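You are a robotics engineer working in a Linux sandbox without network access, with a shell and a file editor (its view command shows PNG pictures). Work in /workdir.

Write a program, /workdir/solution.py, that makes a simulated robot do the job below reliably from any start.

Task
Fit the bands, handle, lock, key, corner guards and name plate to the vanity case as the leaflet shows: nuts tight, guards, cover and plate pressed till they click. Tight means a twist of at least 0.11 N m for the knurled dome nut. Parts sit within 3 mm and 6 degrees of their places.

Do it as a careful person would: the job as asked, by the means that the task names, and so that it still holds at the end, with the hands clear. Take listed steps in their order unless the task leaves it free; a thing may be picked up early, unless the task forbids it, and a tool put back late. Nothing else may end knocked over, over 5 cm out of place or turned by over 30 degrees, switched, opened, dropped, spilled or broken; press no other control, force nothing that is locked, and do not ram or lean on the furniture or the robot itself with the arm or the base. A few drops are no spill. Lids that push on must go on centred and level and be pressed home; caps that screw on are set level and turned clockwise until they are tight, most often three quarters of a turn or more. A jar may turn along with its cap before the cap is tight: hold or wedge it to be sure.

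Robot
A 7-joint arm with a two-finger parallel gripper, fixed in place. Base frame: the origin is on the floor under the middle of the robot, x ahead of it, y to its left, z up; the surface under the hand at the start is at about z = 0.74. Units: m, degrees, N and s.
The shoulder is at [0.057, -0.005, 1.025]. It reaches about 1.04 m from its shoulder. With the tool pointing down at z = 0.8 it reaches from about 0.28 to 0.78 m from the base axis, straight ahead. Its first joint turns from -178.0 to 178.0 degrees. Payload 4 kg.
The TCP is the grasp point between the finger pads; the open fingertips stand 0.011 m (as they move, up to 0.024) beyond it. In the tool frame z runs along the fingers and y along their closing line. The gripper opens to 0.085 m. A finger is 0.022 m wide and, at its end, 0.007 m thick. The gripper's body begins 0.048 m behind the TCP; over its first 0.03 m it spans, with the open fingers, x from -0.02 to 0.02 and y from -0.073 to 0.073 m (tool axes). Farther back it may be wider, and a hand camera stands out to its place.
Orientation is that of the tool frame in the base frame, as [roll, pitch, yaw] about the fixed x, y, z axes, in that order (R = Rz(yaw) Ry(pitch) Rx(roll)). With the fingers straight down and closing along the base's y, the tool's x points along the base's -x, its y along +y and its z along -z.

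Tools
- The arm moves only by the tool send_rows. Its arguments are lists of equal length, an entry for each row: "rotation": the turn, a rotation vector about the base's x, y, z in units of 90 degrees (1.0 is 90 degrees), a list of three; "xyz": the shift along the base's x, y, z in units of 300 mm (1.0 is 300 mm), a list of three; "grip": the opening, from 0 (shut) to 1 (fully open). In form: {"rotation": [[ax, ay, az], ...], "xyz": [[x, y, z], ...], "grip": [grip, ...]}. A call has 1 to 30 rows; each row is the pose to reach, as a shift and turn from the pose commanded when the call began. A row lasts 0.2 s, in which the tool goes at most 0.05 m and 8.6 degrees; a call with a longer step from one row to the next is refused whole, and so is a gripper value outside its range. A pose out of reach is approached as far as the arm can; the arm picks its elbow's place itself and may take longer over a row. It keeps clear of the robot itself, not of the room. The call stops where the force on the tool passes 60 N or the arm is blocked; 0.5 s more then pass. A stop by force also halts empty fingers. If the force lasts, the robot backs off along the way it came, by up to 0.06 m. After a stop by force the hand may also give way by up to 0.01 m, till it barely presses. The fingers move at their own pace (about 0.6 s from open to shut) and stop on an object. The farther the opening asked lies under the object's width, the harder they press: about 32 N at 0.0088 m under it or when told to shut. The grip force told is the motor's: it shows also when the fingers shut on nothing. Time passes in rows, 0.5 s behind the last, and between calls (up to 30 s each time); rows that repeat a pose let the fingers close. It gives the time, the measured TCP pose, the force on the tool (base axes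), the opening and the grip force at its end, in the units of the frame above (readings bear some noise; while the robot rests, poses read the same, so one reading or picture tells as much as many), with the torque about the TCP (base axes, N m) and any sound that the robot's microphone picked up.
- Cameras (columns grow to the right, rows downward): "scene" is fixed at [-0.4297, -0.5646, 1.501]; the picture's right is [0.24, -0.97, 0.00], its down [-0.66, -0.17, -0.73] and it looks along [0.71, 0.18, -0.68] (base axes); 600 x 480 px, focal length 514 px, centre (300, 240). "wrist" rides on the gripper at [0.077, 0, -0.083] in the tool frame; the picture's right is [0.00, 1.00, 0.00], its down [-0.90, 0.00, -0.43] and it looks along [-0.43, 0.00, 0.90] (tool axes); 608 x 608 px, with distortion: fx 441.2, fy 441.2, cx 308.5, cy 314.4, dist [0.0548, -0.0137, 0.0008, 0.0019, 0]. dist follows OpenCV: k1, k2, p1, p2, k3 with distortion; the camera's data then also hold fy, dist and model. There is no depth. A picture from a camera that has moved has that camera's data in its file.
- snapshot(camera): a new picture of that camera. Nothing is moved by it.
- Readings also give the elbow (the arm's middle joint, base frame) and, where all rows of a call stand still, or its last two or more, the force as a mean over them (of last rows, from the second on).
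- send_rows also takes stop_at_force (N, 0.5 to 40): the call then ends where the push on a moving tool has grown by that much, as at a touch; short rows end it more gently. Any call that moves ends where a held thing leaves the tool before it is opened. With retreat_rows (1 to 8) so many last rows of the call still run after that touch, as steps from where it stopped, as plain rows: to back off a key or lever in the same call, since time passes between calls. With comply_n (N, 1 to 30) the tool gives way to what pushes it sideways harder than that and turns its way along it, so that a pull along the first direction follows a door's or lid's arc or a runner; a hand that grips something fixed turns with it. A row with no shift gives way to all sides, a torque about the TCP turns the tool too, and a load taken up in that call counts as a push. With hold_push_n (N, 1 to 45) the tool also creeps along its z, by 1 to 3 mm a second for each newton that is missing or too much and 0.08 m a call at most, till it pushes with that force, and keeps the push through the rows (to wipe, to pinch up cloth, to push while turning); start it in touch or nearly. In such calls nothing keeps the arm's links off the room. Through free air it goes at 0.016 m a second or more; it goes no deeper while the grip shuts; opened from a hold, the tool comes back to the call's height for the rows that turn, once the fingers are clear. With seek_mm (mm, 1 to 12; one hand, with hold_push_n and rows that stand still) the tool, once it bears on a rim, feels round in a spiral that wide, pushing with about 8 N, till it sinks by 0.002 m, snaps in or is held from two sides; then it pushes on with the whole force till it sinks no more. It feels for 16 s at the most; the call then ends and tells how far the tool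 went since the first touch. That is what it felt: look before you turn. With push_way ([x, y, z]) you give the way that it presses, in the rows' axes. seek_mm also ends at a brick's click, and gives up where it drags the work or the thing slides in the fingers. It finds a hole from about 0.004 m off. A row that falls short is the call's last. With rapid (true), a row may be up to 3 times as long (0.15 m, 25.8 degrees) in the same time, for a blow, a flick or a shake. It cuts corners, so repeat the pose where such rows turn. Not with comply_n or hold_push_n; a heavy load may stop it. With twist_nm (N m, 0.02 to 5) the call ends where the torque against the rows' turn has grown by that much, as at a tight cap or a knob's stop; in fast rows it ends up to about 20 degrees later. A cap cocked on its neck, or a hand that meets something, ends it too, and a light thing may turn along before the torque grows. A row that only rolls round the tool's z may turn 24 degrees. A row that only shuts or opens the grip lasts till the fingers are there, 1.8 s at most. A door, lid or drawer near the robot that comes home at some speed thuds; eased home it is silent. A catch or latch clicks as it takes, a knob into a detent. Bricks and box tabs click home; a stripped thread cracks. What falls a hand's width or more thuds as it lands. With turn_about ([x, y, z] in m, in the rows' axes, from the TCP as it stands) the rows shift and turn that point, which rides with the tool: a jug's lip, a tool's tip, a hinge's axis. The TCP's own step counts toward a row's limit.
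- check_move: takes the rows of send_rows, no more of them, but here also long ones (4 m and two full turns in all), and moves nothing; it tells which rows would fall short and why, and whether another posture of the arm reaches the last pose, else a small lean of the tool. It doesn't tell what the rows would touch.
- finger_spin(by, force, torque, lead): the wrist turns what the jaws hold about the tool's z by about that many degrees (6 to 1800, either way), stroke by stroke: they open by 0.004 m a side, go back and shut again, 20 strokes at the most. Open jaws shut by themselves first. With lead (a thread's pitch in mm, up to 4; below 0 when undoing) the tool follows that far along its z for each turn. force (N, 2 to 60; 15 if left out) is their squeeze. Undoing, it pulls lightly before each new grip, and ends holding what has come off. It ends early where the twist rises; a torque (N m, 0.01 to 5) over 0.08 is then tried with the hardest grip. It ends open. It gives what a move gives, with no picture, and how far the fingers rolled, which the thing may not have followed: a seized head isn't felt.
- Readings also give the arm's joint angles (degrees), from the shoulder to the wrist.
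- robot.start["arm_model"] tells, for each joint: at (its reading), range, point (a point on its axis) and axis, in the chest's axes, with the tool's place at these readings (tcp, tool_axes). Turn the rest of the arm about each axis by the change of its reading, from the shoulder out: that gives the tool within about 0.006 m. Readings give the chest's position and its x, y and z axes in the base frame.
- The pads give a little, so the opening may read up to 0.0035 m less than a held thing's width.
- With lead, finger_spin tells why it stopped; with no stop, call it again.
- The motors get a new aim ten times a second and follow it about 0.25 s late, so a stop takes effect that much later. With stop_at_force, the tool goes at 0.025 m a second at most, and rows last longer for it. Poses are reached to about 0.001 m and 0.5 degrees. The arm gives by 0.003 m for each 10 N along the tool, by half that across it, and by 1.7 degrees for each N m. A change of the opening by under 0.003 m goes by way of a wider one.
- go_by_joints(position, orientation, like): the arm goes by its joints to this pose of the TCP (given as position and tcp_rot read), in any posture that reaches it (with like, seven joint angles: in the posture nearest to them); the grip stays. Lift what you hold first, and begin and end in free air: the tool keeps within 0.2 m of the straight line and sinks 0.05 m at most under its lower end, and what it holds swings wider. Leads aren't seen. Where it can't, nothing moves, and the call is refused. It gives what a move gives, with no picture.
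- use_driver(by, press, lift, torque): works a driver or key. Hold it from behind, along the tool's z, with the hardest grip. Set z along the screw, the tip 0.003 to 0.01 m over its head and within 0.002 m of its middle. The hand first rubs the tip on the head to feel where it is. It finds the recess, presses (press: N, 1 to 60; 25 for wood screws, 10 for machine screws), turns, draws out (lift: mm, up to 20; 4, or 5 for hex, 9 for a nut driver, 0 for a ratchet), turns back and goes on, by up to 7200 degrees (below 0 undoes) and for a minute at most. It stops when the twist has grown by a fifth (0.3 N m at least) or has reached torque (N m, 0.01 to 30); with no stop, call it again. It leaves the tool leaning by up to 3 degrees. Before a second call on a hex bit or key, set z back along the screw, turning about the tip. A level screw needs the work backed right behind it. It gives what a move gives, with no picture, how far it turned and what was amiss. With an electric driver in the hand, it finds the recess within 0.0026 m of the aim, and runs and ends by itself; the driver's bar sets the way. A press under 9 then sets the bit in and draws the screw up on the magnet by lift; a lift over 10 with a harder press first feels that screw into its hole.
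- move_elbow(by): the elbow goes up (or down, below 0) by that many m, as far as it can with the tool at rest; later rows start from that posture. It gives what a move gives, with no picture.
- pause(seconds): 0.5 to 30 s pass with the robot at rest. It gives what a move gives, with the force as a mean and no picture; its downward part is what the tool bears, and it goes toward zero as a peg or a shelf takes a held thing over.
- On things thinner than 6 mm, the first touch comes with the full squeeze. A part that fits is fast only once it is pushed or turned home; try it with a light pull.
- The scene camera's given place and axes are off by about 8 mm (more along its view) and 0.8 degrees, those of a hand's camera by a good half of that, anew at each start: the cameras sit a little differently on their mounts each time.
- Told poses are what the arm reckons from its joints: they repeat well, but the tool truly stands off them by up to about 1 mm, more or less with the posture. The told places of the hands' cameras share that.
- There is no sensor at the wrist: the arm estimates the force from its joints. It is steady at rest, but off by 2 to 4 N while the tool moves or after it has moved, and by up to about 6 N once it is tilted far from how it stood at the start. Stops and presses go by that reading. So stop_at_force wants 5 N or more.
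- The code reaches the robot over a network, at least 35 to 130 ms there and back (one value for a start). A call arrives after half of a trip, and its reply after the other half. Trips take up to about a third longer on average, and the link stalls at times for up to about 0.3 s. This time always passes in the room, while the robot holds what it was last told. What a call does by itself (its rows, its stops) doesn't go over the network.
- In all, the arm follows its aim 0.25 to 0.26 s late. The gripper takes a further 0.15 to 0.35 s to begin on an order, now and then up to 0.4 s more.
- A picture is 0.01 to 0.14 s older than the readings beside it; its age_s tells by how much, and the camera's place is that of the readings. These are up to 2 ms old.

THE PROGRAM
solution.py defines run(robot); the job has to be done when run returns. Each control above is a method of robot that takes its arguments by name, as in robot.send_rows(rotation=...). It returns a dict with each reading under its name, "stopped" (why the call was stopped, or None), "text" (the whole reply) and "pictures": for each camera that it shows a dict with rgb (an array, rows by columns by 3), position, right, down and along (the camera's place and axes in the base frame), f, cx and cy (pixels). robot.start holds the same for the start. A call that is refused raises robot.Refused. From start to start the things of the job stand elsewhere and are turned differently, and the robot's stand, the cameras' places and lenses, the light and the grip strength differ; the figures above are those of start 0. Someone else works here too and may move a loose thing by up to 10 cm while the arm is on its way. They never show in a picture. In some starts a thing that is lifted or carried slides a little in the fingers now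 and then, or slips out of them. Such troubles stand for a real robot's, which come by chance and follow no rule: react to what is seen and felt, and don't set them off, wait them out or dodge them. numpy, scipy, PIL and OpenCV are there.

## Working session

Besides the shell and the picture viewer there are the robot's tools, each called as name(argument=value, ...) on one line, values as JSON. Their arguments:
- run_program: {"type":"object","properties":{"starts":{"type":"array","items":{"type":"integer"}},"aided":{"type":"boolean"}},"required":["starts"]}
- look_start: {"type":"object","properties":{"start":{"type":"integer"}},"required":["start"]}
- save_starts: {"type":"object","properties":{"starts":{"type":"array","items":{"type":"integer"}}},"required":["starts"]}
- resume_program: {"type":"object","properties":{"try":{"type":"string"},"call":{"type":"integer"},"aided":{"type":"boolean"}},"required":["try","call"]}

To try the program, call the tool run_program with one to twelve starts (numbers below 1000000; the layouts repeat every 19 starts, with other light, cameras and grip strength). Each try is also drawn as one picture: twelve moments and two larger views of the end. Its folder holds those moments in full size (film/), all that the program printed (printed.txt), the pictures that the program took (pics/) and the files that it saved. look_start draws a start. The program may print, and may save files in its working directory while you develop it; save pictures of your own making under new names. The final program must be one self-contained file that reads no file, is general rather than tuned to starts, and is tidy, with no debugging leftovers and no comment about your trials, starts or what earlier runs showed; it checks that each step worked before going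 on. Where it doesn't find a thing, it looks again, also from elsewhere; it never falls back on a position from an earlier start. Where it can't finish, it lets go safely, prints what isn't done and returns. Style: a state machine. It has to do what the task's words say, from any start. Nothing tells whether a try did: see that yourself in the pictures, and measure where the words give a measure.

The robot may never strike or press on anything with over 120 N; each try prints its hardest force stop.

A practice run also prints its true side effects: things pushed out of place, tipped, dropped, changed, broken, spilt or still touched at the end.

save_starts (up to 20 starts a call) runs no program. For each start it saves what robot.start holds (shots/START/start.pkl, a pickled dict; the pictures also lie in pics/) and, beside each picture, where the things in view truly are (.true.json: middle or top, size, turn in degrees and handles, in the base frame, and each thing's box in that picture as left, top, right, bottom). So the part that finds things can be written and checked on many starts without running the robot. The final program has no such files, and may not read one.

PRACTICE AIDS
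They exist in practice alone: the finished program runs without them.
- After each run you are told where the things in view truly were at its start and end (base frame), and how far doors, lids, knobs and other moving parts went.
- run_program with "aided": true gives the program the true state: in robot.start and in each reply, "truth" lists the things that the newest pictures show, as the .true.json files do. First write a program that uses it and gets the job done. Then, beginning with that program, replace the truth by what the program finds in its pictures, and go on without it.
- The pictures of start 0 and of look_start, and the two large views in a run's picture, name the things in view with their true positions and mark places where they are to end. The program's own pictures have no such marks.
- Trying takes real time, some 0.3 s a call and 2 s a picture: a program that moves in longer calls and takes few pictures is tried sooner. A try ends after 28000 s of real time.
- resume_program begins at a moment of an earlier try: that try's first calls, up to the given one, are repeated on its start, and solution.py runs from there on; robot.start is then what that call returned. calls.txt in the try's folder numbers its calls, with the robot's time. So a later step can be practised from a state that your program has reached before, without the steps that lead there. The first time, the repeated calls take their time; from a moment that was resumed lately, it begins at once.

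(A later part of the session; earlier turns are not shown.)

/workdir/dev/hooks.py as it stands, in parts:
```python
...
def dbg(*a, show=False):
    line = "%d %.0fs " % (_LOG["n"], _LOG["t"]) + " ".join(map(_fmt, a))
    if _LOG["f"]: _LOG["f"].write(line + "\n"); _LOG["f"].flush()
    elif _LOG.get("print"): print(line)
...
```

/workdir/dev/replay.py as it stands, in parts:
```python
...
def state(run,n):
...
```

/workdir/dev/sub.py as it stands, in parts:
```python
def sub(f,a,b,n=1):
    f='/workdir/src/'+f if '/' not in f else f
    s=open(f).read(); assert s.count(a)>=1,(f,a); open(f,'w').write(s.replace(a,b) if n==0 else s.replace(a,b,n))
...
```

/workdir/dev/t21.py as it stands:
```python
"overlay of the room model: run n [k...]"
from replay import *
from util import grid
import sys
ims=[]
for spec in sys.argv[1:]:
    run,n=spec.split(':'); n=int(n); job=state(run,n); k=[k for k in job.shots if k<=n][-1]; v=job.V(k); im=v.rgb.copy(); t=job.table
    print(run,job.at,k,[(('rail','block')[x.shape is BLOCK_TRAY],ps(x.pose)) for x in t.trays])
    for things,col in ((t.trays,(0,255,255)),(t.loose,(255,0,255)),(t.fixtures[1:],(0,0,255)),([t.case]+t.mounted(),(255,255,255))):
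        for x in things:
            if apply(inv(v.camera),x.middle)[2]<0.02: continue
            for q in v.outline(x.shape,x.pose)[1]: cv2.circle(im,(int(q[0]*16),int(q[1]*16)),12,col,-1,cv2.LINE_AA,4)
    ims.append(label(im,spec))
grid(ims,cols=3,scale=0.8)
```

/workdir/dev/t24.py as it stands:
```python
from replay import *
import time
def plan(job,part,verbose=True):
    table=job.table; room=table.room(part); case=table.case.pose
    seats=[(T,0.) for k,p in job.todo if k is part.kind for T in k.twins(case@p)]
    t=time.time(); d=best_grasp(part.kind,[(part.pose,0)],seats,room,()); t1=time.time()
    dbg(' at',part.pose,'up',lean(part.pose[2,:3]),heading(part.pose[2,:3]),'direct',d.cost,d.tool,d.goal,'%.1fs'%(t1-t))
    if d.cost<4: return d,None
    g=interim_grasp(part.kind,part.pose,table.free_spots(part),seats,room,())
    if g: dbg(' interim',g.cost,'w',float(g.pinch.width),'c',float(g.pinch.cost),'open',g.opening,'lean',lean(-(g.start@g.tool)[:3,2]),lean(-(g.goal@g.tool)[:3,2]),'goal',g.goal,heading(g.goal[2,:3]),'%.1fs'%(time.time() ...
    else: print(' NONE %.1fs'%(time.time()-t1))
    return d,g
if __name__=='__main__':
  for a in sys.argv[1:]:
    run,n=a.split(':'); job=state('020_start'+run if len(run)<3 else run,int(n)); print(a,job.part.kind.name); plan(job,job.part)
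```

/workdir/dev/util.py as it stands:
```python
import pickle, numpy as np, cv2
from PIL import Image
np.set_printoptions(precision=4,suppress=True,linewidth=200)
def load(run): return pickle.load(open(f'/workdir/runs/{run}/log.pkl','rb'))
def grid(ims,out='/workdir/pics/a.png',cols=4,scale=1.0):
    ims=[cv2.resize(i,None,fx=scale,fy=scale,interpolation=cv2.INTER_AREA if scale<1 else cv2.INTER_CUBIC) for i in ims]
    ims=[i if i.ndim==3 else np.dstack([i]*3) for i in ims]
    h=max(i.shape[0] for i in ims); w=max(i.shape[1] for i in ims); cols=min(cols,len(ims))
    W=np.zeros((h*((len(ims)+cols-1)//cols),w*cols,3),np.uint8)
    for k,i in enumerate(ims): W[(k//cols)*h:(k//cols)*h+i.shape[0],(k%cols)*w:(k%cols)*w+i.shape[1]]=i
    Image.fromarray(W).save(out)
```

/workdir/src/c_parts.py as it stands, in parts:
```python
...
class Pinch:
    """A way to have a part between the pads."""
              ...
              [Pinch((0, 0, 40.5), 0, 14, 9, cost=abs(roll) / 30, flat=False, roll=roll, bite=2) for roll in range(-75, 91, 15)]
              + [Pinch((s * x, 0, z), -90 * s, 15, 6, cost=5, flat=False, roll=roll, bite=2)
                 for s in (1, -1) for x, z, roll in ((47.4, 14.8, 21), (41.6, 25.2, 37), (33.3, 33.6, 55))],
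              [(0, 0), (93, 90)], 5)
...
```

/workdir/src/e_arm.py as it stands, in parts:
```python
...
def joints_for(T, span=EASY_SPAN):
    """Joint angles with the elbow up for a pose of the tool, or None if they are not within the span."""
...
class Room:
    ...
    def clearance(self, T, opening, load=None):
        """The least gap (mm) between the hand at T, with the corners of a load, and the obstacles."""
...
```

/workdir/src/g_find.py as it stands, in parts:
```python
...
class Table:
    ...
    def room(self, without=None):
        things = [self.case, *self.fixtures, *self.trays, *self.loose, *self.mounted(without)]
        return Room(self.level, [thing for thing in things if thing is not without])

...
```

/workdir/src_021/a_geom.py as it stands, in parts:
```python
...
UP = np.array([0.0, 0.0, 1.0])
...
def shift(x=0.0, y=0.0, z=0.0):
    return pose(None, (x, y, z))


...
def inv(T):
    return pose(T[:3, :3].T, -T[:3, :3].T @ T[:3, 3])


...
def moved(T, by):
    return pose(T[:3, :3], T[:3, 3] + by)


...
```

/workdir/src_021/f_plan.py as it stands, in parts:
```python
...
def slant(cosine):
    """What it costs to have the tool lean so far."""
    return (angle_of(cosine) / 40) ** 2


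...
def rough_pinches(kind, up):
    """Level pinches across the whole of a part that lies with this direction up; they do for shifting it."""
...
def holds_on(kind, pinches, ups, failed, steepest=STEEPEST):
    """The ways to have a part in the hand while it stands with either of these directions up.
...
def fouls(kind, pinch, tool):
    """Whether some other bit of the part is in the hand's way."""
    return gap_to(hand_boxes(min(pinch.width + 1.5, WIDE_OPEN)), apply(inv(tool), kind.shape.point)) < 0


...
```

```bash
cd /workdir && cat src/e_arm.py; cat dev/hooks.py dev/replay.py dev/build.sh dev/x_lock.py
```

```text
# ---------------------------------------------------------------- the arm and what it may run into

SHOULDER = np.array([0.06, 0.0, 1.025])
UPPER_ARM, FOREARM, HAND_LENGTH = 0.4208, 0.3143, 0.3095
FULL_SPAN = np.array([[-172, -120, -1, 14, -165, 10, -171], [172, 120, 1, 144, 165, 116, 171]])     # of the joints
EASY_SPAN = np.array([[-168, -115, -1, 25, -140, 18, -160], [168, 115, 1, 140, 140, 112, 160]])     # for making plans
CAMERA_MOUNT = shift(0.077, 0, -0.083) @ turn("y", -25.47) @ turn("z", 90)
WIDE_OPEN = 85.0
PAD_HALF_WIDTH, PAD_THICKNESS = 11.0, 6.7
GIVE = 0.3 * MM     # how far the arm yields to each newton along the tool
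ROBOT_STAND = Shape([lathe([(65, -290), (65, 60)], sides=12), slab(200, 200, -330, -285)], spacing=10)


def joints_for(T, span=EASY_SPAN):
    """Joint angles with the elbow up for a pose of the tool, or None if they are not within the span."""
    wrist = T[:3, 3] - HAND_LENGTH * T[:3, 2] - SHOULDER
    d = np.linalg.norm(wrist)
    if d >= UPPER_ARM + FOREARM or np.hypot(*wrist[:2]) < (0.17 if span is EASY_SPAN else 0.14):
        return None
    q1 = heading(wrist)
    q2 = lean(wrist / d) - np.degrees(np.arccos((UPPER_ARM ** 2 - FOREARM ** 2 + d * d) / (2 * d * UPPER_ARM)))
    q4 = np.degrees(np.arccos((d * d - UPPER_ARM ** 2 - FOREARM ** 2) / (2 * UPPER_ARM * FOREARM)))
    forearm = turn("z", q1) @ turn("y", q2 + q4)
    hand = forearm[:3, :3].T @ T[:3, 2]
    q5, q6 = -heading(hand), lean(hand)
    flange = forearm @ turn("z", -q5) @ turn("y", q6)
    q = np.array([q1, q2, 0.0, q4, q5, q6, wrap(180 - heading(flange[:3, :3].T @ T[:3, 0]))])
    return q if np.all((span[0] < q) & (q < span[1])) else None


def tool_at(q):
    return (shift(*SHOULDER) @ turn("z", q[0]) @ turn("y", q[1]) @ shift(z=UPPER_ARM)
            @ turn("z", -q[2]) @ turn("y", q[3]) @ shift(z=FOREARM)
            @ turn("z", -q[4]) @ turn("y", q[5]) @ shift(z=HAND_LENGTH) @ turn("z", 180 - q[6]))


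def raised(T, z):
    """The pose lifted to at least z, and drawn in or out as far as the arm needs for that."""
    T = moved(T, UP * max(z - T[2, 3], 0))
    wrist = T[:3, 3] - HAND_LENGTH * T[:3, 2] - SHOULDER
    out = unit(wrist * (1, 1, 0))
    for step in sorted(np.arange(-0.2, 0.12, 0.01), key=abs):
        if joints_for(moved(T, step * out)) is not None:
            return moved(T, step * out)
    return None


def fingertip(opening):
    """How far the fingertips stand beyond the TCP (mm)."""
    return np.sqrt(57.15 ** 2 - (opening / 2 - 5.5) ** 2) - 32.95


def finger_boxes(opening):
    """Pad, finger and links of either side in the tool's frame, as rows of x0, x1, y0, y1, z0, z1 (mm)."""
    tip, pad = fingertip(opening), opening / 2
    side = np.array([[-PAD_HALF_WIDTH, PAD_HALF_WIDTH, pad, pad + PAD_THICKNESS, tip - 38, tip],
                     [-7.5, 7.5, pad + 6, pad + 13, tip - 45, tip - 5],
                     [-14.5, 14.5, pad, pad + 20, -60, tip - 33],
                     [-19.5, 19.5, pad, pad + 34, -60, tip - 44]])
    return np.vstack([side, side[:, [0, 1, 3, 2, 4, 5]] * (1, 1, -1, -1, 1, 1)])


HAND_BOXES = np.array([[-23, 23, -76, 76, -105, -45],       # the gripper's body
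                       [-42, 42, -45, 45, -150, -76],       # its housing
                       [-50, 50, -50, 50, -365, -135],      # the wrist
                       [55, 106, -20, 20, -125, -72],       # the camera
                       [0, 82, -50, 50, -190, -118]])       # its bracket


def hand_boxes(opening):
    return np.vstack([finger_boxes(opening), HAND_BOXES]) * MM


def corners_of(boxes):
    return boxes[:, list(itertools.product((0, 1), (2, 3), (4, 5)))].reshape(-1, 3)


def gap_to(boxes, points):
    """How far the nearest of the points is outside the boxes."""
    return np.maximum(boxes[:, None, ::2] - points, points - boxes[:, None, 1::2]).max(axis=2).min(initial=1.0)


@dataclass(eq=False)
class Thing:
    shape: Shape
    pose: np.ndarray

    @property
    def middle(self):
        return apply(self.pose, self.shape.middle)

    @property
    def solids(self):
        return [apply(self.pose, solid) for solid in self.shape.solids]

    @property
    def planes(self):
        back = inv(self.pose)
        return [planes @ back for planes in self.shape.planes]


class Room:
    """The table and the things on it, as obstacles to the hand."""

    def __init__(self, table, things):
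        self.table, self.things = table, things
        points = np.vstack([apply(thing.pose, thing.shape.point) for thing in things])
        self.points = points[np.unique(np.round(points / (2.5 * MM)), axis=0, return_index=True)[1]]
        self.blocks = np.array([planes for thing in things for planes in thing.planes if len(planes) == 6])

    def clearance(self, T, opening, load=None):
        """The least gap (mm) between the hand at T, with the corners of a load, and the obstacles."""
        boxes = hand_boxes(opening)
        if load is not None:
            boxes = np.vstack([boxes, np.c_[load.min(axis=0), load.max(axis=0)].ravel()])
        corners = apply(T, corners_of(boxes))
        least = min(corners[:, 2].min() - self.table, 0.05,
                    (self.blocks[..., :3] @ corners.T + self.blocks[..., 3:]).max(axis=1).min())
        if least > 0:
            points = apply(inv(T), self.points)
            near = (points > boxes[:, ::2].min(axis=0) - least) & (points < boxes[:, 1::2].max(axis=0) + least)
            least = min(least, gap_to(boxes, points[near.all(axis=1)]))
        return least / MM

    def passable(self, path, opening, load, margin):
        """Whether a row of poses keeps the margin (mm), or near its ends not much less than they do."""
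        ends = [(T, self.clearance(T, opening, load)) for T in (path[0], path[-1])]
        return all(self.clearance(T, opening, load)
                   >= min(margin, *(room - 0.3 * abs(room) + 4 * margin * gap(T, end)[0] for end, room in ends))
                   for T in path[1:-1])


def screens(things, eye, middle, radius):
    """The solids of the things that may hide from the eye what lies within the radius of the middle."""
    sight = middle - eye
    found = []
    for thing in things:
        share = np.clip((thing.middle - eye) @ sight / (sight @ sight), 0, 1)
        if np.linalg.norm(eye + share * sight - thing.middle) < thing.shape.radius + radius:
            found += thing.planes
    return found


class Setback(Exception):
    """A step has not worked out."""


def straight(A, B, step=0.02, degrees=5.0):
    distance, angle = gap(A, B)
    n = int(np.ceil(max(distance / step, angle / degrees, 1)))
    return [between(A, B, k / n) for k in range(n + 1)]


def swing(q0, q1):
    n = int(np.abs(q1 - q0).max() / 2.5) + 1
    return [tool_at(q0 + (q1 - q0) * k / n) for k in range(n + 1)]


def drawn_in(q):
    """The posture next to this one in which the hand hangs down high over everything."""
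    return np.array([q[0], 14, 0, 76, 0, 90, np.clip(q[6], *EASY_SPAN[:, 6])])


class Arm:
    def __init__(self, robot):
        self.robot = robot
        self.reading = robot.start
        self.aim, self.aim_age = self.pose, 3       # the commanded pose, and how many readings that rests on
        self.asked = WIDE_OPEN
        self.camera_error = np.eye(4)
        self.load = None                            # the corners of what is held, in the tool's frame
        self.clicks = 0

    @property
    def pose(self):
        return pose(Rotation.from_euler("xyz", self.reading["tcp_rot"], degrees=True).as_matrix(),
                    self.reading["position"])

    @property
    def joints(self):
        return np.array(self.reading["joint angles"], float)

    @property
    def opening(self):
        return float(np.clip(self.reading["gripper_width"] / MM, 0, WIDE_OPEN))

    @property
    def stopped(self):
        return self.reading["stopped"] or ""

    def holds(self, width):
        """Whether the fingers have stopped on something about that wide (mm)."""
        return self.opening > self.asked + 0.4 * (width - self.asked) and abs(self.opening - width) < 5

    def note(self, reading, aim=None, tied=False):
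        """Take a reply in. Where the robot has set its own aim, that is worked out from the readings.

        A hand that is tied to something fixed stands off its aim, so its readings tell nothing of that.
        """
        self.reading = reading
        self.clicks += any(sound in str(reading.get("heard", "")) for sound in ("click", "snap"))
        if aim is not None and not self.stopped and tied:
            self.aim = aim
        elif aim is None or self.stopped or gap(aim, self.pose)[0] > 2 * MM or gap(aim, self.pose)[1] > 1.5:
            self.aim, self.aim_age = self.pose, 0
        else:
            self.aim_age += 1
            self.aim = between(aim, self.pose, 1 / self.aim_age)
        if "left the tool" in self.stopped and self.load is not None:
            raise Setback("the part has slipped out of the fingers")
        return not self.stopped

    def follow(self, path, openings=None, tied=False, **options):
        """Go through the poses; tell if nothing has stopped that."""
        openings = openings or [self.asked] * len(path)
        for first in range(0, len(path), 30):
            rows, grips = path[first:first + 30], openings[first:first + 30]
            reading = self.robot.send_rows(
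                rotation=[(rotvec(T @ inv(self.aim)) / (np.pi / 2)).tolist() for T in rows],
                xyz=[((T[:3, 3] - self.aim[:3, 3]) / 0.3).tolist() for T in rows],
                grip=[grip / WIDE_OPEN for grip in grips], **options)
            self.asked = grips[-1]
            if not self.note(reading, None if "hold_push_n" in options else rows[-1], tied):
                return "left the tool" in self.stopped and self.follow(path[first:], openings[first:], tied, **options)
        return True

    def line(self, T, step=0.03):
        if not self.follow(straight(self.aim, T, step, 7.0)[1:]):
            raise Setback(self.stopped)

    def feel(self, T, force, step=0.002):
        """Creep toward a pose; tell if the hand has touched something on the way."""
        return not self.follow(straight(self.aim, T, step)[1:], stop_at_force=force)

    def push(self, force, roll=0, **options):
        """Press downward, rolling by so many degrees meanwhile; give the pose that the tool got to."""
        angles = [0] * 4 + list(np.linspace(0, roll, int(np.ceil(roll / 8)) + 1)[1:])
        self.follow([self.aim @ turn("z", a) for a in angles], hold_push_n=force, push_way=[0, 0, -1], **options)
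        reached = self.pose
        if not self.stopped:
            self.aim = moved(reached, -GIVE * max(self.reading["wrist_force"][2], 0) * UP)
            self.follow([reached], tied=True)
        return reached

    def grip(self, *openings):
        self.follow([self.aim] * len(openings), [float(np.clip(w, 0, WIDE_OPEN)) for w in openings], tied=True)

    def rest(self):
        self.note(self.robot.pause(seconds=0.5), None if self.stopped else self.aim, tied=True)

    def ratchet(self, strokes, degrees, opening):
        """Shut the fingers, roll clockwise, open them and roll back, so many times."""
        angles = np.linspace(0, degrees, 4)
        path = [self.aim @ turn("z", a) for a in (*angles, *angles[::-1])]
        if not self.follow(path * strokes, ([0.0] * 4 + [opening] * 4) * strokes, tied=True):
            raise Setback(self.stopped)

    def jump(self, T):
        """Swing the joints to a pose."""
        q = joints_for(T, FULL_SPAN)
        try:
            self.aim_age = 10
            self.note(self.robot.go_by_joints(
                position=T[:3, 3].tolist(), like=q.tolist(),
                orientation=Rotation.from_matrix(T[:3, :3]).as_euler("xyz", degrees=True).tolist()), T)
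        except self.robot.Refused:
            self.follow(swing(self.joints, q)[1:])
        if self.stopped:
            raise Setback(self.stopped)

    def _short_way(self, A, B, room, margin=10):
        """Whether the joints can follow the straight way between two poses, and nothing is in it."""
        path = straight(A, B)
        joints = [joints_for(T, FULL_SPAN) for T in path[1:]]
        if any(q is None for q in joints) or np.abs(np.diff(joints, axis=0)).max(initial=0) > 25:
            return False
        return room.passable(path, self.opening, self.load, margin)

    def _free_swing(self, q0, q1, room, margin=40):
        return room.passable(swing(q0, q1), self.opening, self.load, margin)

    def _ways_up(self, T, room):
        """Rows of poses that lead from T up into free air, the lowest first."""
        for height in (0.17, 0.23, 0.30):
            for margin, back in itertools.product((10, 1), (0, 0.05, 0.1)):
                way = [T, T @ shift(z=-back), raised(T @ shift(z=-back), room.table + height)]
                if (way[-1] is not None and room.clearance(way[-1], self.opening, self.load) > 40
                        and all(gap(A, B)[0] < MM or self._short_way(A, B, room, margin) for A, B in zip(way, way[1:]))):
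                    yield way
                    break

    def _way_out(self, T, room):
        """Poses that lead out of a tight spot: back along the fingers, and then along a random tree of swings."""
        chance = np.random.default_rng(0)
        for margin in (12, 3):
            starts = [T @ shift(z=-back) for back in (0, 0.03, 0.06)]
            starts = [joints_for(B, FULL_SPAN) for B in starts if self._short_way(T, B, room, 1)]
            tree = [[q] for q in starts or [self.joints]]
            for _ in range(400):
                way = tree[chance.integers(len(tree))]
                q = way[-1] + 0.15 * (drawn_in(way[-1]) - way[-1]) + chance.normal(0, 8, 7) * (1, 1, 0, 1, 2, 2, 3)
                if joints_for(tool_at(q), FULL_SPAN) is not None and self._free_swing(way[-1], q, room, margin):
                    tree.append(way := way + [q])
                    if room.clearance(tool_at(q), self.opening, self.load) > 40 and self._free_swing(q, drawn_in(q), room):
                        return [T] + [B for q0, q1 in zip(way, way[1:]) for B in swing(q0, q1)]
        raise Setback("there is no free way for the hand")

    def _route(self, goal, room):
        """The way up from here, the poses to swing through, and the way down to the goal."""
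        ups, downs = (list(self._ways_up(T, room)) for T in (self.aim, goal))
        for tight in (False, True):
            for ways, T in ((ups, self.aim), (downs, goal)):
                if tight or not ways:
                    ways.append(self._way_out(T, room))
            pairs = sorted(itertools.product(ups, downs), key=lambda pair: sum(way[-1][2, 3] for way in pair))
            for high, (up, down) in itertools.product(([], [0], [1], [0, 1]), pairs):
                ends = [joints_for(way[-1], FULL_SPAN) for way in (up, down)]
                route = [ends[0], *(drawn_in(ends[k]) for k in high), ends[1]]
                if all(self._free_swing(q0, q1, room) for q0, q1 in zip(route, route[1:])):
                    return up, [tool_at(q) for q in route[1:]], down[::-1]
        raise Setback("there is no free way for the hand")

    def _through(self, poses):
        path = [T for A, B in zip([self.aim, *poses], poses) if gap(A, B)[0] > 0.2 * MM or gap(A, B)[1] > 0.1
                for T in straight(A, B, 0.03, 7.0)[1:]]
        if not self.follow(path):
            raise Setback(self.stopped)

    def travel(self, goal, room):
        """Bring the tool to a pose through free air."""
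        q = joints_for(goal, FULL_SPAN)
        if q is None:
            raise Setback("the place is out of reach")
        for _ in range(2):
            down = [goal]
            if np.abs(q - self.joints).max() > 70 or not self._short_way(self.aim, goal, room):
                up, stops, down = self._route(goal, room)
                self._through(up)
                for T in stops:
                    self.jump(T)
            self._through(down)
            distance, angle = gap(self.pose, goal)
            if distance < 5 * MM and angle < 3:
                return
        raise Setback("the arm has fallen short of its aim")

    def look(self):
        """A new picture of the hand's camera, with the fingers left out."""
        view = View(self.robot.snapshot(camera="wrist")["pictures"]["wrist"])
        view.tool = pose((view.camera @ inv(CAMERA_MOUNT))[:3, :3], self.reading["position"])
        view.camera = view.tool @ CAMERA_MOUNT @ self.camera_error
        view.fingers = [apply(view.tool, box(*b) * MM) for b in finger_boxes(self.opening)]
        view.open = view.whole & ~view.halo_of(view.fingers, 4)
        return view




import pickle, time as _time, traceback
np.set_printoptions(precision=3, suppress=True, linewidth=200)
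_LOG = {"f": None, "n": 0, "t": 0.0, "shots": 0, "dir": "."}
def _fmt(x):
    if isinstance(x, Fit): return "Fit(%.2f %d %s)" % (x.score, x.length, _fmt(x.pose))
    if isinstance(x, Part): return "\n   <%s %.2f %s>" % (x.kind.name, x.score, _fmt(x.pose))
    if isinstance(x, np.ndarray) and x.shape == (4, 4):
        if gap(x, np.eye(4))[1] < 20: return "[%.2f %.2f %.2f | %.1f %.1f %.1f]" % (*x[:3, 3] * 1000, *np.degrees(rotvec(x)))
        return "[%.1f %.1f %.1f y%.1f t%.1f]" % (*x[:3, 3] * 1000, heading(x[:3, 0]), lean(x[:3, 2]))
    if isinstance(x, float): return "%.3f" % x
    if isinstance(x, (tuple, list)): return "(" + " ".join(map(_fmt, x)) + ")"
    return str(x)
def dbg(*a, show=False):
    line = "%d %.0fs " % (_LOG["n"], _LOG["t"]) + " ".join(map(_fmt, a))
    if _LOG["f"]: _LOG["f"].write(line + "\n"); _LOG["f"].flush()
    elif _LOG.get("print"): print(line)
def shot(view, items, tag):
    if not _LOG["f"]: return
    outs = [view.outline(s, T)[1] for s, T in items]
    px = view.project(apply(items[0][1], items[0][0].corners)).clip(0, 608); c = (px.min(0) + px.max(0)) / 2; r = np.ptp(px, axis=0).max() / 2 + 25
    k = 250 / r; M = np.array([[k, 0, 250 - c[0] * k], [0, k, 250 - c[1] * k]]); im = cv2.warpAffine(view.rgb, M, (500, 500), flags=cv2.INTER_CUBIC)
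    for p, col in zip(outs, [(0, 255, 255), (255, 0, 255), (0, 0, 255)] * 9):
        for q in p @ M[:, :2].T + M[:, 2]: cv2.circle(im, (int(q[0] * 16), int(q[1] * 16)), 12, col, -1, cv2.LINE_AA, 4)
    cv2.putText(im, "%d %s" % (_LOG["n"], tag), (3, 16), 0, 0.55, (255, 255, 255), 1, cv2.LINE_AA)
    _LOG.setdefault("ims", []).append((_LOG["n"], tag, cv2.imencode(".jpg", im)[1]))
def _mem():
    except Exception: return [0, 9999]
class _Spy:
    def __init__(s, robot): s.r = robot; s.start = robot.start; s.Refused = robot.Refused; s.calls = [("start", {}, s.slim(robot.start))]
    def slim(s, r):
        r = dict(r); r["pictures"] = {c: {k: v for k, v in p.items() if k != "rgb"} for c, p in (r.get("pictures") or {}).items()}; return r
    def __getattr__(s, name):
        def call(**kw):
            if _mem()[1] < 250: dbg("LOW MEMORY", _mem()); raise MemoryError
            try: r = getattr(s.r, name)(**kw)
            except s.Refused as e: s.calls.append((name, kw, str(e))); dbg("   REFUSED", name, e); raise
            s.calls.append((name, kw, s.slim(r))); _LOG["n"] += 1; _LOG["t"] = r.get("time", _LOG["t"])
            if "position" in r:
                dbg("   .", name, len(kw.get("grip", [])), {k: v for k, v in kw.items() if k not in ("rotation", "xyz", "grip", "position", "orientation", "like")} or "",
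                    "w%.1f" % (r["gripper_width"] * 1000), "F", np.array(r["wrist_force"]).round(1), "Mz", r["wrist_torque"][2], "z%.1f" % (r["position"][2] * 1000), "q", ",".join("%d" % x for x in r["joint angles"]), (r["stopped"] or "")[8:70],
                    *["%s=%s" % (k, v) for k, v in r.items() if k not in s.start and not k.startswith(("joints allow", "stopped", "mean force")) and k not in ("stopped", "text", "truth")])
            return r
        return call
def keep(job, name):
    import io
    names = {id(v): k for k, v in globals().items() if isinstance(v, (Shape, Kind))}
    names.update({id(v.shape): k + ".shape" for k, v in globals().items() if isinstance(v, Kind)})
    memo = {}
    def plain(x):
        if id(x) in memo: return memo[id(x)]
        if id(x) in names or isinstance(x, (View, _Spy)): return x
        if isinstance(x, (list, tuple)): o = memo[id(x)] = type(x)(map(plain, x)); return o
        if isinstance(x, (Job, Arm, Table, Thing, Grasp, Pinch, Fit)):
            o = memo[id(x)] = {"__c": type(x).__name__}; o.update({k: plain(v) for k, v in vars(x).items()}); return o
        return x
    class P(pickle.Pickler):
        def persistent_id(s, x): return "-" if isinstance(x, (View, _Spy, Enum, Exception)) else names.get(id(x))
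    if name == "CHOOSE": dbg("mem", _mem(), _time.strftime("%H:%M:%S"), _time.process_time())
    if _LOG["f"]: b = io.BytesIO(); P(b).dump(plain(job)); _LOG.setdefault("states", []).append((_LOG["n"], name, b.getvalue()))
def run(robot):
    _LOG["f"] = open("log.txt", "w"); spy = _Spy(robot); t = _time.process_time()
    try: Job(spy).run()
    except Exception: dbg(traceback.format_exc()); print(traceback.format_exc()[-400:])
    dbg("cpu", _time.process_time() - t, "mem", _mem())
    pickle.dump(spy.calls, open("calls.pkl", "wb")); pickle.dump(_LOG.get("ims", []), open("shots.pkl", "wb")); pickle.dump(_LOG.get("states", []), open("states.pkl", "wb"))
"replay(run, upto) -> Job after the recorded calls; pictures come from the run's pics/"
from lib import *
import lib, sys
class End(BaseException): pass
def calls_of(run):
    C=pickle.load(open(f'/workdir/runs/{run}/calls.pkl','rb')); files=[f for f in sorted(glob.glob(f'/workdir/runs/{run}/pics/*.png'),key=lambda f:int(os.path.basename(f).split('_')[0])) if '/000_' not in f]
    for c,f in zip([c for c in C if c[0]=='snapshot'],files): c[2]['file']=f
    return C
def withpic(c):
    r=dict(c[2]); cam=c[1]['camera']; r['pictures']={cam:dict(r['pictures'][cam],rgb=np.array(Image.open(r['file']).convert('RGB')))}; return r
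class Fake:
    class Refused(Exception): pass
    def __init__(s,run,upto=10**9): s.C=calls_of(run); s.start=s.C[0][2]; s.i=0; s.n=0; s.upto=upto
    def __getattr__(s,name):
        def call(**kw):
            s.i+=1
            if s.i>=len(s.C) or s.n>=s.upto: raise End()
            c=s.C[s.i]
            if c[0]!=name: print('diverged at',s.n,name,c[0]); raise End()
            if isinstance(c[2],str): raise s.Refused(c[2])
            s.n+=1; lib._LOG['n']=s.n
            return withpic(c) if name=='snapshot' else c[2]
        return call
class Unp(pickle.Unpickler):
    def persistent_load(s,k): return None if k=='-' else eval(k,vars(lib))
def state(run,n):
    "the job as it stood at the last change of state at or before call n; job.V(k) is the view taken as call k"
    import io
    S=[x for x in pickle.load(open(f'/workdir/runs/{run}/states.pkl','rb')) if x[0]<=n][-1]; d=Unp(io.BytesIO(S[2])).load(); memo={}
    def build(x):
        if id(x) in memo: return memo[id(x)]
        if isinstance(x,dict) and '__c' in x:
            o=memo[id(x)]=object.__new__(getattr(lib,x['__c'])); o.__dict__.update({k:build(v) for k,v in x.items() if k!='__c'}); return o
        if isinstance(x,(list,tuple)): o=memo[id(x)]=type(x)(map(build,x)); return o
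        return x
    job=build(d); C=[c for c in calls_of(run) if not isinstance(c[2],str)]
    def V(k):
        class R:
            start=[c[2] for c in C[:k] if 'position' in c[2]][-1]
            def snapshot(s,camera): return withpic(C[k])
        a=Arm(R()); a.camera_error=job.arm.camera_error; v=a.look(); v.balance(job.cast); return v
    job.V=V; job.C=C; job.shots=[k for k,c in enumerate(C) if c[0]=='snapshot' and c[1]['camera']=='wrist']; job.at=S[:2]; lib._LOG['print']=True
    if run<'022' and job.table is not None:
        f=f'/workdir/runs/{run}/leaflet.npy'
        if not os.path.exists(f): lib._LOG['print']=False; np.save(f,find_leaflet([V(k) for k in job.shots if k<=34],job.table.level)[0].pose); lib._LOG['print']=True
        job.table.fixtures[1:]=[Thing(LEAFLET_STAND,np.load(f))]
    return job
#!/bin/bash
# build.sh dev|final
cd /workdir
if [ "$1" = final ]; then cat src/*.py | grep -v '#DBG' > solution.py; else cat src/*.py dev/hooks.py $2 > solution.py; fi
python3 -m py_compile solution.py && wc -l solution.py
_init = Job.__init__
def _new(self, robot):
    _init(self, robot); self.todo = self.todo[-4:]
Job.__init__ = _new
```

```bash
cd /workdir && cat src/d_view.py
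```

```text
# ---------------------------------------------------------------- pictures

FAINT_EDGE = 4.0
DIRECTIONS = 12


def remembering(count):
    """Keep the last few results of a function of big arrays, which are told apart by their identity."""
    def decorate(function):
        kept = {}

        def call(*arguments):
            key = tuple(map(id, arguments))
            kept[key] = kept.pop(key, None) or (function(*arguments), arguments)
            if len(kept) > count:
                del kept[next(iter(kept))]
            return kept[key][0]
        return call
    return decorate


@remembering(6)
def colours(rgb):
    """A picture in Lab, smoothed and scaled for finding edges."""
    lab = cv2.cvtColor(rgb.astype(np.float32) / 255, cv2.COLOR_RGB2Lab)
    return np.dstack([cv2.GaussianBlur(lab[..., 0], (0, 0), 0.7),
                      cv2.GaussianBlur(lab[..., 1:], (0, 0), 0.9) * np.float32([1.7, 1])])


@remembering(3)
def edge_maps(rgb, mask, slack):
    """For each of several directions, how near every pixel is to an edge within the mask that faces that way."""
    gx = cv2.Sobel(colours(rgb), cv2.CV_32F, 1, 0, scale=0.25)
    gy = cv2.Sobel(colours(rgb), cv2.CV_32F, 0, 1, scale=0.25)
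    xx, yy, xy = (cv2.GaussianBlur(sum(cv2.split(a * b)), (0, 0), 0.8) for a, b in ((gx, gx), (gy, gy), (gx, gy)))
    power = np.hypot(xx - yy, 2 * xy)
    clear = mask * power / (power + FAINT_EDGE ** 2)
    facing = np.arctan2(2 * xy, xx - yy)
    disc = cv2.getStructuringElement(cv2.MORPH_ELLIPSE, (2 * (slack // 2) + 1,) * 2)
    maps = np.empty((DIRECTIONS, *mask.shape), np.uint8)
    for k in range(DIRECTIONS):
        agree = np.maximum(np.cos(facing - 2 * np.pi * k / DIRECTIONS), 0) ** 3
        maps[k] = 255 * cv2.GaussianBlur(cv2.dilate(clear * agree, disc), (0, 0), slack / 2)
    return maps


class View:
    """One picture with the pose of its camera."""

    def __init__(self, picture):
        axes = np.c_[picture["right"], picture["down"], picture["along"]]
        self.camera = pose(Rotation.from_matrix(axes).as_matrix(), picture["position"])
        self.tool, self.fingers = None, []
        self.focal = np.array([picture["f"], picture.get("fy", picture["f"])])
        self.centre = np.array([picture["cx"], picture["cy"]]) - 0.5
        self.lens = np.array(picture.get("dist", np.zeros(5)), float)
        self.rgb = np.ascontiguousarray(picture["rgb"], np.uint8)
        self.whole = np.pad(np.ones(np.subtract(self.rgb.shape[:2], (8, 6)), np.uint8), ((5, 3), (3, 3)))
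        self.open = self.whole.copy()
        self.screens = []
        self.cast, self._materials = np.zeros(2), {}

    @property
    def eye(self):
        return self.camera[:3, 3]

    def pixels(self, points):
        """Where points given in the camera's frame show."""
        xy = np.clip(points[..., :2] / np.maximum(points[..., 2:], 1e-3), -1.5, 1.5)
        x, y = xy[..., 0], xy[..., 1]
        k1, k2, p1, p2, k3 = self.lens
        r = x * x + y * y
        scale = 1 + r * (k1 + r * (k2 + r * k3))
        return np.stack([x * scale + 2 * p1 * x * y + p2 * (r + 2 * x * x),
                         y * scale + p1 * (r + 2 * y * y) + 2 * p2 * x * y], -1) * self.focal + self.centre

    def project(self, points):
        return self.pixels(apply(inv(self.camera), points))

    def rays(self, pixels):
        flat = (np.asarray(pixels, float).reshape(-1, 1, 2) - self.centre) / self.focal
        xy = cv2.undistortPoints(flat, np.eye(3), self.lens).reshape(-1, 2)
        rays = unit(np.c_[xy, np.ones(len(xy))]) @ self.camera[:3, :3].T
        return rays.reshape(*np.shape(pixels)[:-1], 3)

    def on_level(self, pixels, z):
        rays = self.rays(pixels)
        return self.eye + rays * (z - self.eye[2]) / np.minimum(rays[..., 2:], -1e-3)

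    def cover_of(self, solids):
        """The mask of the pixels that convex solids cover."""
        mask = np.zeros_like(self.whole)
        for corners in solids:
            cv2.fillConvexPoly(mask, cv2.convexHull(np.round(self.project(corners)).astype(np.int32)), 1)
        return mask

    def halo_of(self, solids, width=3):
        return cv2.dilate(self.cover_of(solids), np.ones((2 * width + 1,) * 2, np.uint8))

    def screened(self, screens):
        """The same picture, in which these solids hide what is behind them."""
        view = copy.copy(self)
        view.screens = screens
        return view

    def among_fingers(self, screens):
        """The same picture, for a thing in the hand."""
        view = self.screened(screens + [planes_of(corners) for corners in self.fingers])
        view.open = self.whole
        return view

    def traced(self, mask):
        """The same picture, with no edges but those of a mask."""
        view = copy.copy(self)
        view.rgb = np.dstack([cv2.GaussianBlur(np.uint8(80 + 88 * mask), (0, 0), 0.7)] * 3)
        return view

    def tints(self):
        """For each pixel the logarithms of red over green, of green over blue, and of green."""
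        red, green, blue = cv2.split(np.log(cv2.GaussianBlur(self.rgb.astype(np.float32), (0, 0), 0.8) + 8))
        return np.array([red - green - self.cast[0], green - blue - self.cast[1], green], np.float32)

    def balance(self, cast):
        self.cast, self._materials = cast, {}

    def material(self, name):
        """The mask of the pixels that have the colour of a material."""
        if not self._materials:
            red, yellow, light = self.tints()
            warm = (red > 0.08) & (yellow > 0.25) & (yellow - red < 0.4) & (red - yellow < 0.1)
            green = np.uint8((red < -0.09) & (yellow > 0.07) & (yellow < 0.4) & (light > 3.6))
            _, labels, stats, _ = cv2.connectedComponentsWithStats(green)
            expanse = cv2.dilate(green & (stats[labels, 4] > 0.03 * green.size), np.ones((5, 5), np.uint8))
            brass = yellow - np.maximum(red, 0) > 0.42
            pale = (red < 0.14) & (yellow < 0.28) & (yellow > 0) & (light > 4.3) & (expanse == 0)
            paper = (np.abs(red) <= 0.08) & (np.abs(yellow - 0.11) < 0.1) & (light > 4.7)
            masks = dict(
                table=green & (red > -0.3) & (light > 4.2), red=np.uint8(red - yellow > 0.27), wood=np.uint8(warm),
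                print=self._sheets(paper, red > 0.08),
                brass=self._patches(brass), label=self._patches((yellow - np.maximum(red, 0) > 0.33) | pale | (light > 5.45)),
                leather=self._patches(warm & (red > 0.28)),
                dark=self._patches((yellow < 0.04) & (red < 0.08) & (light < 4.9)),
                steel=self._patches(pale))
            self._materials.update({key: np.packbits(mask) for key, mask in masks.items()})
        return np.unpackbits(self._materials[name], count=self.open.size).reshape(self.open.shape)

    def _patches(self, mask):
        """The mask with its specks left out and its holes filled."""
        mask = cv2.morphologyEx(np.uint8(mask), cv2.MORPH_CLOSE, np.ones((3, 3))) & self.open
        outlines, _ = cv2.findContours(mask, cv2.RETR_EXTERNAL, cv2.CHAIN_APPROX_SIMPLE)
        small = [line for line in outlines if cv2.contourArea(line) < 0.06 * mask.size]
        return cv2.morphologyEx(cv2.drawContours(mask, small, -1, 1, -1), cv2.MORPH_OPEN, np.ones((5, 5)))

    def _sheets(self, paper, ink):
        """The mask of the big patches of paper that have drawings on them."""
        sheets = np.zeros_like(self.whole)
        for line in cv2.findContours(np.uint8(paper), cv2.RETR_EXTERNAL, cv2.CHAIN_APPROX_SIMPLE)[0]:
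            if cv2.contourArea(line) > 0.004 * paper.size:
                sheet = cv2.fillConvexPoly(np.zeros_like(sheets), cv2.convexHull(line), 1) > 0
                sheets[sheet] |= ink[sheet].mean() > 0.05 and (paper | ink)[sheet].mean() > 0.75
        return sheets

    def shows(self, pixels, mask=None):
        rows, columns = self.open.shape
        u = np.clip(np.round(pixels[..., 0]).astype(int), 0, columns - 1)
        v = np.clip(np.round(pixels[..., 1]).astype(int), 0, rows - 1)
        return (self.open if mask is None else mask)[v, u] > 0

    def outline(self, shape, T):
        """The edge samples of a thing at T that show: indices, pixels, normals, weights (px)."""
        seen, weight = shape.edges_from(apply(inv(T), self.eye))
        points = apply(T, shape.point[seen])
        pixels = self.project(points)
        along = self.project(points + shape.along[seen] @ T[:3, :3].T) - pixels
        keep = self.shows(pixels)
        for planes in self.screens:
            keep &= ~shadowed(planes, points, self.eye, 0.0)
        weight = weight * np.linalg.norm(along, axis=1)
        return seen[keep], pixels[keep], unit(along[keep, ::-1] * (1, -1)), weight[keep]

    def edges_near(self, pixels, normals, bright, reach):
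        """For each sample the likeliest edge across it: its offset (px) and how clear it is (0 to 1)."""
        step = 0.5 if reach < 6 else 1.0
        lag = round(1 / step)
        offsets = np.arange(-reach - 3, reach + 3.01, step)
        grid = pixels[:, None] + offsets[:, None] * normals[:, None]
        sideways = (normals[:, ::-1] * (1, -1))[:, None]
        profile = sum(cv2.remap(colours(self.rgb), (grid + k * sideways).astype(np.float32), None, cv2.INTER_CUBIC,
                                borderMode=cv2.BORDER_REPLICATE) for k in (-1.5, 0, 1.5)) / 3
        strength = np.linalg.norm(np.roll(profile, -lag, 1) - np.roll(profile, lag, 1), axis=2)
        pale = profile[..., 0] - 0.3 * profile[..., 1]
        flanks = np.roll(pale, 3 * lag, 1), np.roll(pale, -3 * lag, 1)
        ridge = (pale - sum(flanks) / 2) * (pale > np.maximum(*flanks) + 0.5)
        strength = np.where(bright[:, None], np.maximum(2 * ridge, 0), strength)
        before, after = np.roll(strength, 1, 1), np.roll(strength, -1, 1)
        clear = strength ** 2 / (strength ** 2 + FAINT_EDGE ** 2)
        peak = (strength >= before) & (strength > after) & (np.abs(offsets) <= reach)
        liking = peak * clear * strength ** 0.25 * np.exp(-(offsets / reach) ** 2)
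        pick = np.arange(len(pixels)), liking.argmax(axis=1)
        bend = np.minimum(before[pick] + after[pick] - 2 * strength[pick], -1e-6)
        between_steps = np.clip((before[pick] - after[pick]) / (2 * bend), -0.5, 0.5)
        return offsets[pick[1]] + step * between_steps, clear[pick] * peak[pick]


# ---------------------------------------------------------------- fitting shapes to pictures

@dataclass
class Fit:
    pose: np.ndarray
    score: float = 0.0      # the share of the outline that lies on edges
    length: float = 0.0     # the length of outline that shows (px)


def leeway(across, up, tilt, spin):
    """How far a pose may be off: mm across and up, degrees of tilt and of spin."""
    return np.r_[across * MM, across * MM, up * MM, np.radians([tilt, tilt, spin])]


def agreement(shape, views, T, within=1.2, stress=(1, 1)):
    """The share of the outline of a thing at T that lies on edges, and that outline's length.

    stress is how much the edges count that face along the picture's rows and along its columns.
    """
    on_edge = length = 0.0
    for view in views:
        seen, pixels, normals, weight = view.outline(shape, T)
        if len(seen):
            offset, clear = view.edges_near(pixels, normals, shape.bright[seen], 3)
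            weight = weight * np.linalg.norm(normals * stress, axis=1)
            on_edge += np.sum(weight * clear * np.exp(-0.5 * (offset / within) ** 2))
            length += weight.sum()
    return on_edge / max(length, 1.0), length


def nearness(shape, view, T):
    """A rough measure of how near the outline of a thing at T is to edges that run its way."""
    _, pixels, normals, weight = view.outline(shape, T)
    u, v = np.round(pixels).astype(int).T
    ways = np.round(np.arctan2(normals[:, 1], normals[:, 0]) / np.pi * DIRECTIONS).astype(int) % DIRECTIONS
    return weight @ edge_maps(view.rgb, view.open, 7)[ways, v, u] / (weight.sum() + 30)


def fit(shape, views, guess, sigma, reaches=(8, 5, 3, 2), axes=None, start=None):
    """Slide a thing from a guessed pose until its outline lies on the edges in the pictures.

    sigma is the leeway of the guess, taken in the frame axes (at first the base's, through the thing).
    """
    axes = shift(*apply(guess, shape.middle)) if axes is None else axes
    local = inv(axes) @ guess
    step = np.zeros(6)
    if start is not None:
        away = inv(axes) @ start @ inv(local)
        step = np.r_[away[:3, 3], rotvec(away)]
    prior = np.diag(1 / np.square(sigma))
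    for reach in reaches:
        here = axes @ nudge(step)
        nearby = [axes @ nudge(step + d) for d in np.eye(6) * 1e-5]
        rows = []
        for view in views:
            seen, pixels, normals, weight = view.outline(shape, here @ local)
            if len(seen) < 4:
                continue
            offset, clear = view.edges_near(pixels, normals, shape.bright[seen], reach)
            points = apply(local, shape.point[seen])
            slopes = np.einsum("kij,ij->ik", view.project(np.array([apply(T, points) for T in nearby])) - pixels, normals)
            rows.append(np.c_[slopes / 1e-5, offset, weight * clear])
        if not rows:
            break
        table = np.vstack(rows)
        slopes, offset, weight = table[:, :6], table[:, 6], table[:, 7] * EDGE_WORTH
        change = np.zeros(6)
        for scale in (1.0, 0.6, 0.4, 0.3, 0.3):
            trust = weight / (1 + ((offset - slopes @ change) / (scale * reach)) ** 2) ** 1.5
            normal_matrix = slopes.T @ (slopes * trust[:, None]) + prior
            change = np.linalg.solve(normal_matrix, slopes.T @ (trust * offset) - prior @ step)
        step = step + change
    T = axes @ nudge(step) @ local
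    return Fit(T, *agreement(shape, views, T))


EDGE_WORTH = 0.5


def search(shape, view, guesses, radius, slack=3, count=3, mask=None):
    """Shift each guessed pose sideways by up to radius (m); give the few that lie best on edges within the mask."""
    maps = edge_maps(view.rgb, view.open if mask is None else mask, slack)
    found = []
    for T in guesses:
        seen, pixels, normals, weight = view.outline(shape, T)
        if len(seen) < 8:
            continue
        middle = apply(T, shape.middle)
        span = int(radius * view.focal[0] / np.linalg.norm(middle - view.eye)) + 1
        even = np.searchsorted(np.cumsum(weight), (np.arange(90) + 0.5) / 90 * weight.sum())
        ways = np.round(np.arctan2(normals[even, 1], normals[even, 0]) / np.pi * DIRECTIONS).astype(int)
        total = np.zeros((2 * span + 1, 2 * span + 1), np.uint16)
        for (u, v), way in zip((np.round(pixels[even]).astype(int) - span).tolist(), (ways % DIRECTIONS).tolist()):
            patch = maps[way, max(v, 0):v + 2 * span + 1, max(u, 0):u + 2 * span + 1]
            top, left = max(-v, 0), max(-u, 0)
            total[top:top + patch.shape[0], left:left + patch.shape[1]] += patch
        _, best, _, place = cv2.minMaxLoc(total)
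        there = view.on_level(view.project(middle) + place - span, middle[2])
        found.append((best / 90 / 255, moved(T, there - middle)))
    chosen = []
    for score, T in sorted(found, key=lambda item: -item[0]):
        if all(d > 0.3 * shape.radius or a > 20 for d, a in (gap(T, other.pose) for other in chosen)):
            chosen.append(Fit(T, score))
        if len(chosen) == count:
            break
    return chosen
```

```bash
cd /workdir && cat > dev/t35.py <<'E'
from replay import *
run,n=sys.argv[1].split(':'); job=state(run,int(n)); part=job.part; table=job.table; room=table.room(part); kind=part.kind; at=part.pose; up=at[2,:3]
dbg(at, 'case', table.case.pose, inv(table.case.pose)@at, up)
holds=[(cost + slant(-up @ tool[:3, 2]), pinch, tool) for cost, pinch, tool in holds_on(kind, kind.pinches + rough_pinches(kind, up), [up], ())]
print(len(holds))
from collections import Counter
c=Counter()
for cost,pinch,tool in holds:
    key=(tuple(np.round(pinch.centre)),pinch.roll)
    if fouls(kind,pinch,tool): c[key,'foul']+=1; continue
    T=at@tool
    if any(joints_for(B) is None for B in (T,T@shift(z=-.035),moved(T,.03*UP))): c[key,'reach']+=1; continue
    cl=room.clearance(T,pinch.width+6)
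    c[key,'free' if cl>0.3 else 'blocked']+=1
for k in sorted(c): print(k,c[k])
E
./py dev/t35.py 021_start10:287; ./py dev/t21.py 021_start10:287
```

```text
0 0s [433.6 -79.2 757.0 y-139.5 t102.4] case [416.5 -415.2 825.8 y-134.9 t0.0] [-250.0 -225.2 -68.7 y-4.6 t102.4] [-0.074  0.974 -0.214]
1106
(((np.float64(-47.0), np.float64(0.0), np.float64(15.0)), 21), 'foul') 192
(((np.float64(-42.0), np.float64(0.0), np.float64(25.0)), 37), 'foul') 192
(((np.float64(-33.0), np.float64(0.0), np.float64(34.0)), 55), 'foul') 186
(((np.float64(-33.0), np.float64(0.0), np.float64(34.0)), 55), 'reach') 6
(((np.float64(0.0), np.float64(0.0), np.float64(40.0)), 60), 'blocked') 14
(((np.float64(0.0), np.float64(0.0), np.float64(40.0)), 75), 'blocked') 30
(((np.float64(0.0), np.float64(0.0), np.float64(40.0)), 75), 'foul') 42
(((np.float64(0.0), np.float64(0.0), np.float64(40.0)), 75), 'free') 58
(((np.float64(0.0), np.float64(0.0), np.float64(40.0)), 75), 'reach') 34
(((np.float64(0.0), np.float64(0.0), np.float64(40.0)), 90), 'blocked') 9
(((np.float64(0.0), np.float64(0.0), np.float64(40.0)), 90), 'foul') 10
(((np.float64(0.0), np.float64(0.0), np.float64(40.0)), 90), 'free') 3
(((np.float64(0.0), np.float64(0.0), np.float64(40.0)), 90), 'reach') 42
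(((np.float64(33.0), np.float64(0.0), np.float64(34.0)), 55), 'blocked') 1
(((np.float64(33.0), np.float64(0.0), np.float64(34.0)), 55), 'foul') 16
(((np.float64(33.0), np.float64(0.0), np.float64(34.0)), 55), 'reach') 1
(((np.float64(42.0), np.float64(0.0), np.float64(25.0)), 37), 'blocked') 13
(((np.float64(42.0), np.float64(0.0), np.float64(25.0)), 37), 'foul') 64
(((np.float64(42.0), np.float64(0.0), np.float64(25.0)), 37), 'free') 6
(((np.float64(42.0), np.float64(0.0), np.float64(25.0)), 37), 'reach') 19
(((np.float64(47.0), np.float64(0.0), np.float64(15.0)), 21), 'blocked') 2
(((np.float64(47.0), np.float64(0.0), np.float64(15.0)), 21), 'foul') 158
(((np.float64(47.0), np.float64(0.0), np.float64(15.0)), 21), 'free') 4
(((np.float64(47.0), np.float64(0.0), np.float64(15.0)), 21), 'reach') 4
021_start10 (287, 'RECOVER') 287 [('rail', '[603.0 -93.6 740.6] yaw -123.2 tilt 0.1'), ('block', '[98.7 -529.1 740.6] yaw -131.5 tilt 0.2')]
```

View /workdir/pics/a.png

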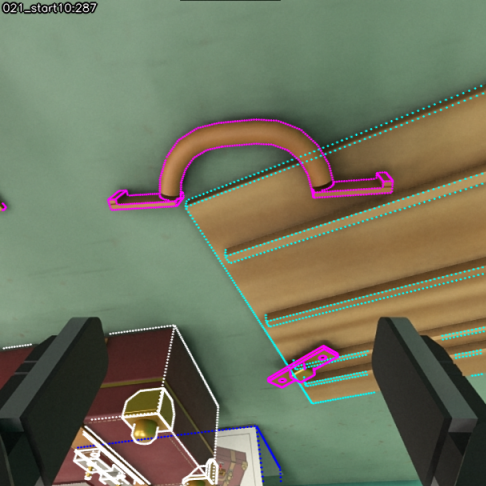

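```bash
cd /workdir && cat > /tmp/e.py <<'E'
from sub import *
sub('src/c_parts.py','''              + [Pinch((s * x, 0, z), -90 * s, 15, 6, cost=5, flat=False, roll=roll, bite=2)
                 for s in (1, -1) for x, z, roll in ((47.4, 14.8, 21), (41.6, 25.2, 37), (33.3, 33.6, 55))],''',
'''              + [Pinch((s * x, 0, z), -90 * s, width, 6, cost=4, flat=False, roll=roll, bite=2)
                 for s in (1, -1) for x, z, width, roll in ((66, 4, 47.5, 0), (46.2, 14.4, 17, 21), (40.6, 24.5, 17, 37))],''')
E
cat dev/sub.py; ./py /tmp/e.py; ./py dev/t35.py 021_start10:287 | sed 's/np.float64//g'; ./py dev/t24.py 021_start10:287
```

```text
def sub(f,a,b,n=1):
    f='/workdir/src/'+f if '/' not in f else f
    s=open(f).read(); assert s.count(a)>=1,(f,a); open(f,'w').write(s.replace(a,b) if n==0 else s.replace(a,b,n))
def between(f,a,b,new):
    "replace from the start of a up to (not including) b"
    f='/workdir/src/'+f if '/' not in f else f
    s=open(f).read(); i=s.index(a); j=s.index(b,i+1) if b else len(s); open(f,'w').write(s[:i]+new+s[j:])
0 0s [433.6 -79.2 757.0 y-139.5 t102.4] case [416.5 -415.2 825.8 y-134.9 t0.0] [-250.0 -225.2 -68.7 y-4.6 t102.4] [-0.074  0.974 -0.214]
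1282
(((np.int64(-66), np.int64(0), np.int64(4)), 0), 'blocked') 16
(((np.int64(-66), np.int64(0), np.int64(4)), 0), 'foul') 132
(((np.int64(-66), np.int64(0), np.int64(4)), 0), 'free') 6
(((np.int64(-66), np.int64(0), np.int64(4)), 0), 'reach') 38
((((-46.0), (0.0), (14.0)), 21), 'foul') 104
((((-46.0), (0.0), (14.0)), 21), 'free') 20
((((-46.0), (0.0), (14.0)), 21), 'reach') 68
((((-41.0), (0.0), (24.0)), 37), 'blocked') 10
((((-41.0), (0.0), (24.0)), 37), 'foul') 96
((((-41.0), (0.0), (24.0)), 37), 'free') 6
((((-41.0), (0.0), (24.0)), 37), 'reach') 80
((((0.0), (0.0), (40.0)), 60), 'blocked') 14
((((0.0), (0.0), (40.0)), 75), 'blocked') 30
((((0.0), (0.0), (40.0)), 75), 'foul') 42
((((0.0), (0.0), (40.0)), 75), 'free') 58
((((0.0), (0.0), (40.0)), 75), 'reach') 34
((((0.0), (0.0), (40.0)), 90), 'blocked') 9
((((0.0), (0.0), (40.0)), 90), 'foul') 10
((((0.0), (0.0), (40.0)), 90), 'free') 3
((((0.0), (0.0), (40.0)), 90), 'reach') 42
((((41.0), (0.0), (24.0)), 37), 'blocked') 18
((((41.0), (0.0), (24.0)), 37), 'foul') 42
((((41.0), (0.0), (24.0)), 37), 'free') 8
((((41.0), (0.0), (24.0)), 37), 'reach') 34
((((46.0), (0.0), (14.0)), 21), 'blocked') 10
((((46.0), (0.0), (14.0)), 21), 'foul') 44
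((((46.0), (0.0), (14.0)), 21), 'free') 19
((((46.0), (0.0), (14.0)), 21), 'reach') 97
(((np.int64(66), np.int64(0), np.int64(4)), 0), 'blocked') 23
(((np.int64(66), np.int64(0), np.int64(4)), 0), 'foul') 84
(((np.int64(66), np.int64(0), np.int64(4)), 0), 'free') 1
(((np.int64(66), np.int64(0), np.int64(4)), 0), 'reach') 84
021_start10:287 handle
0 0s  at [433.6 -79.2 757.0 y-139.5 t102.4] up 102.376 94.373 direct inf None None 0.2s
 NONE 2.4s
```

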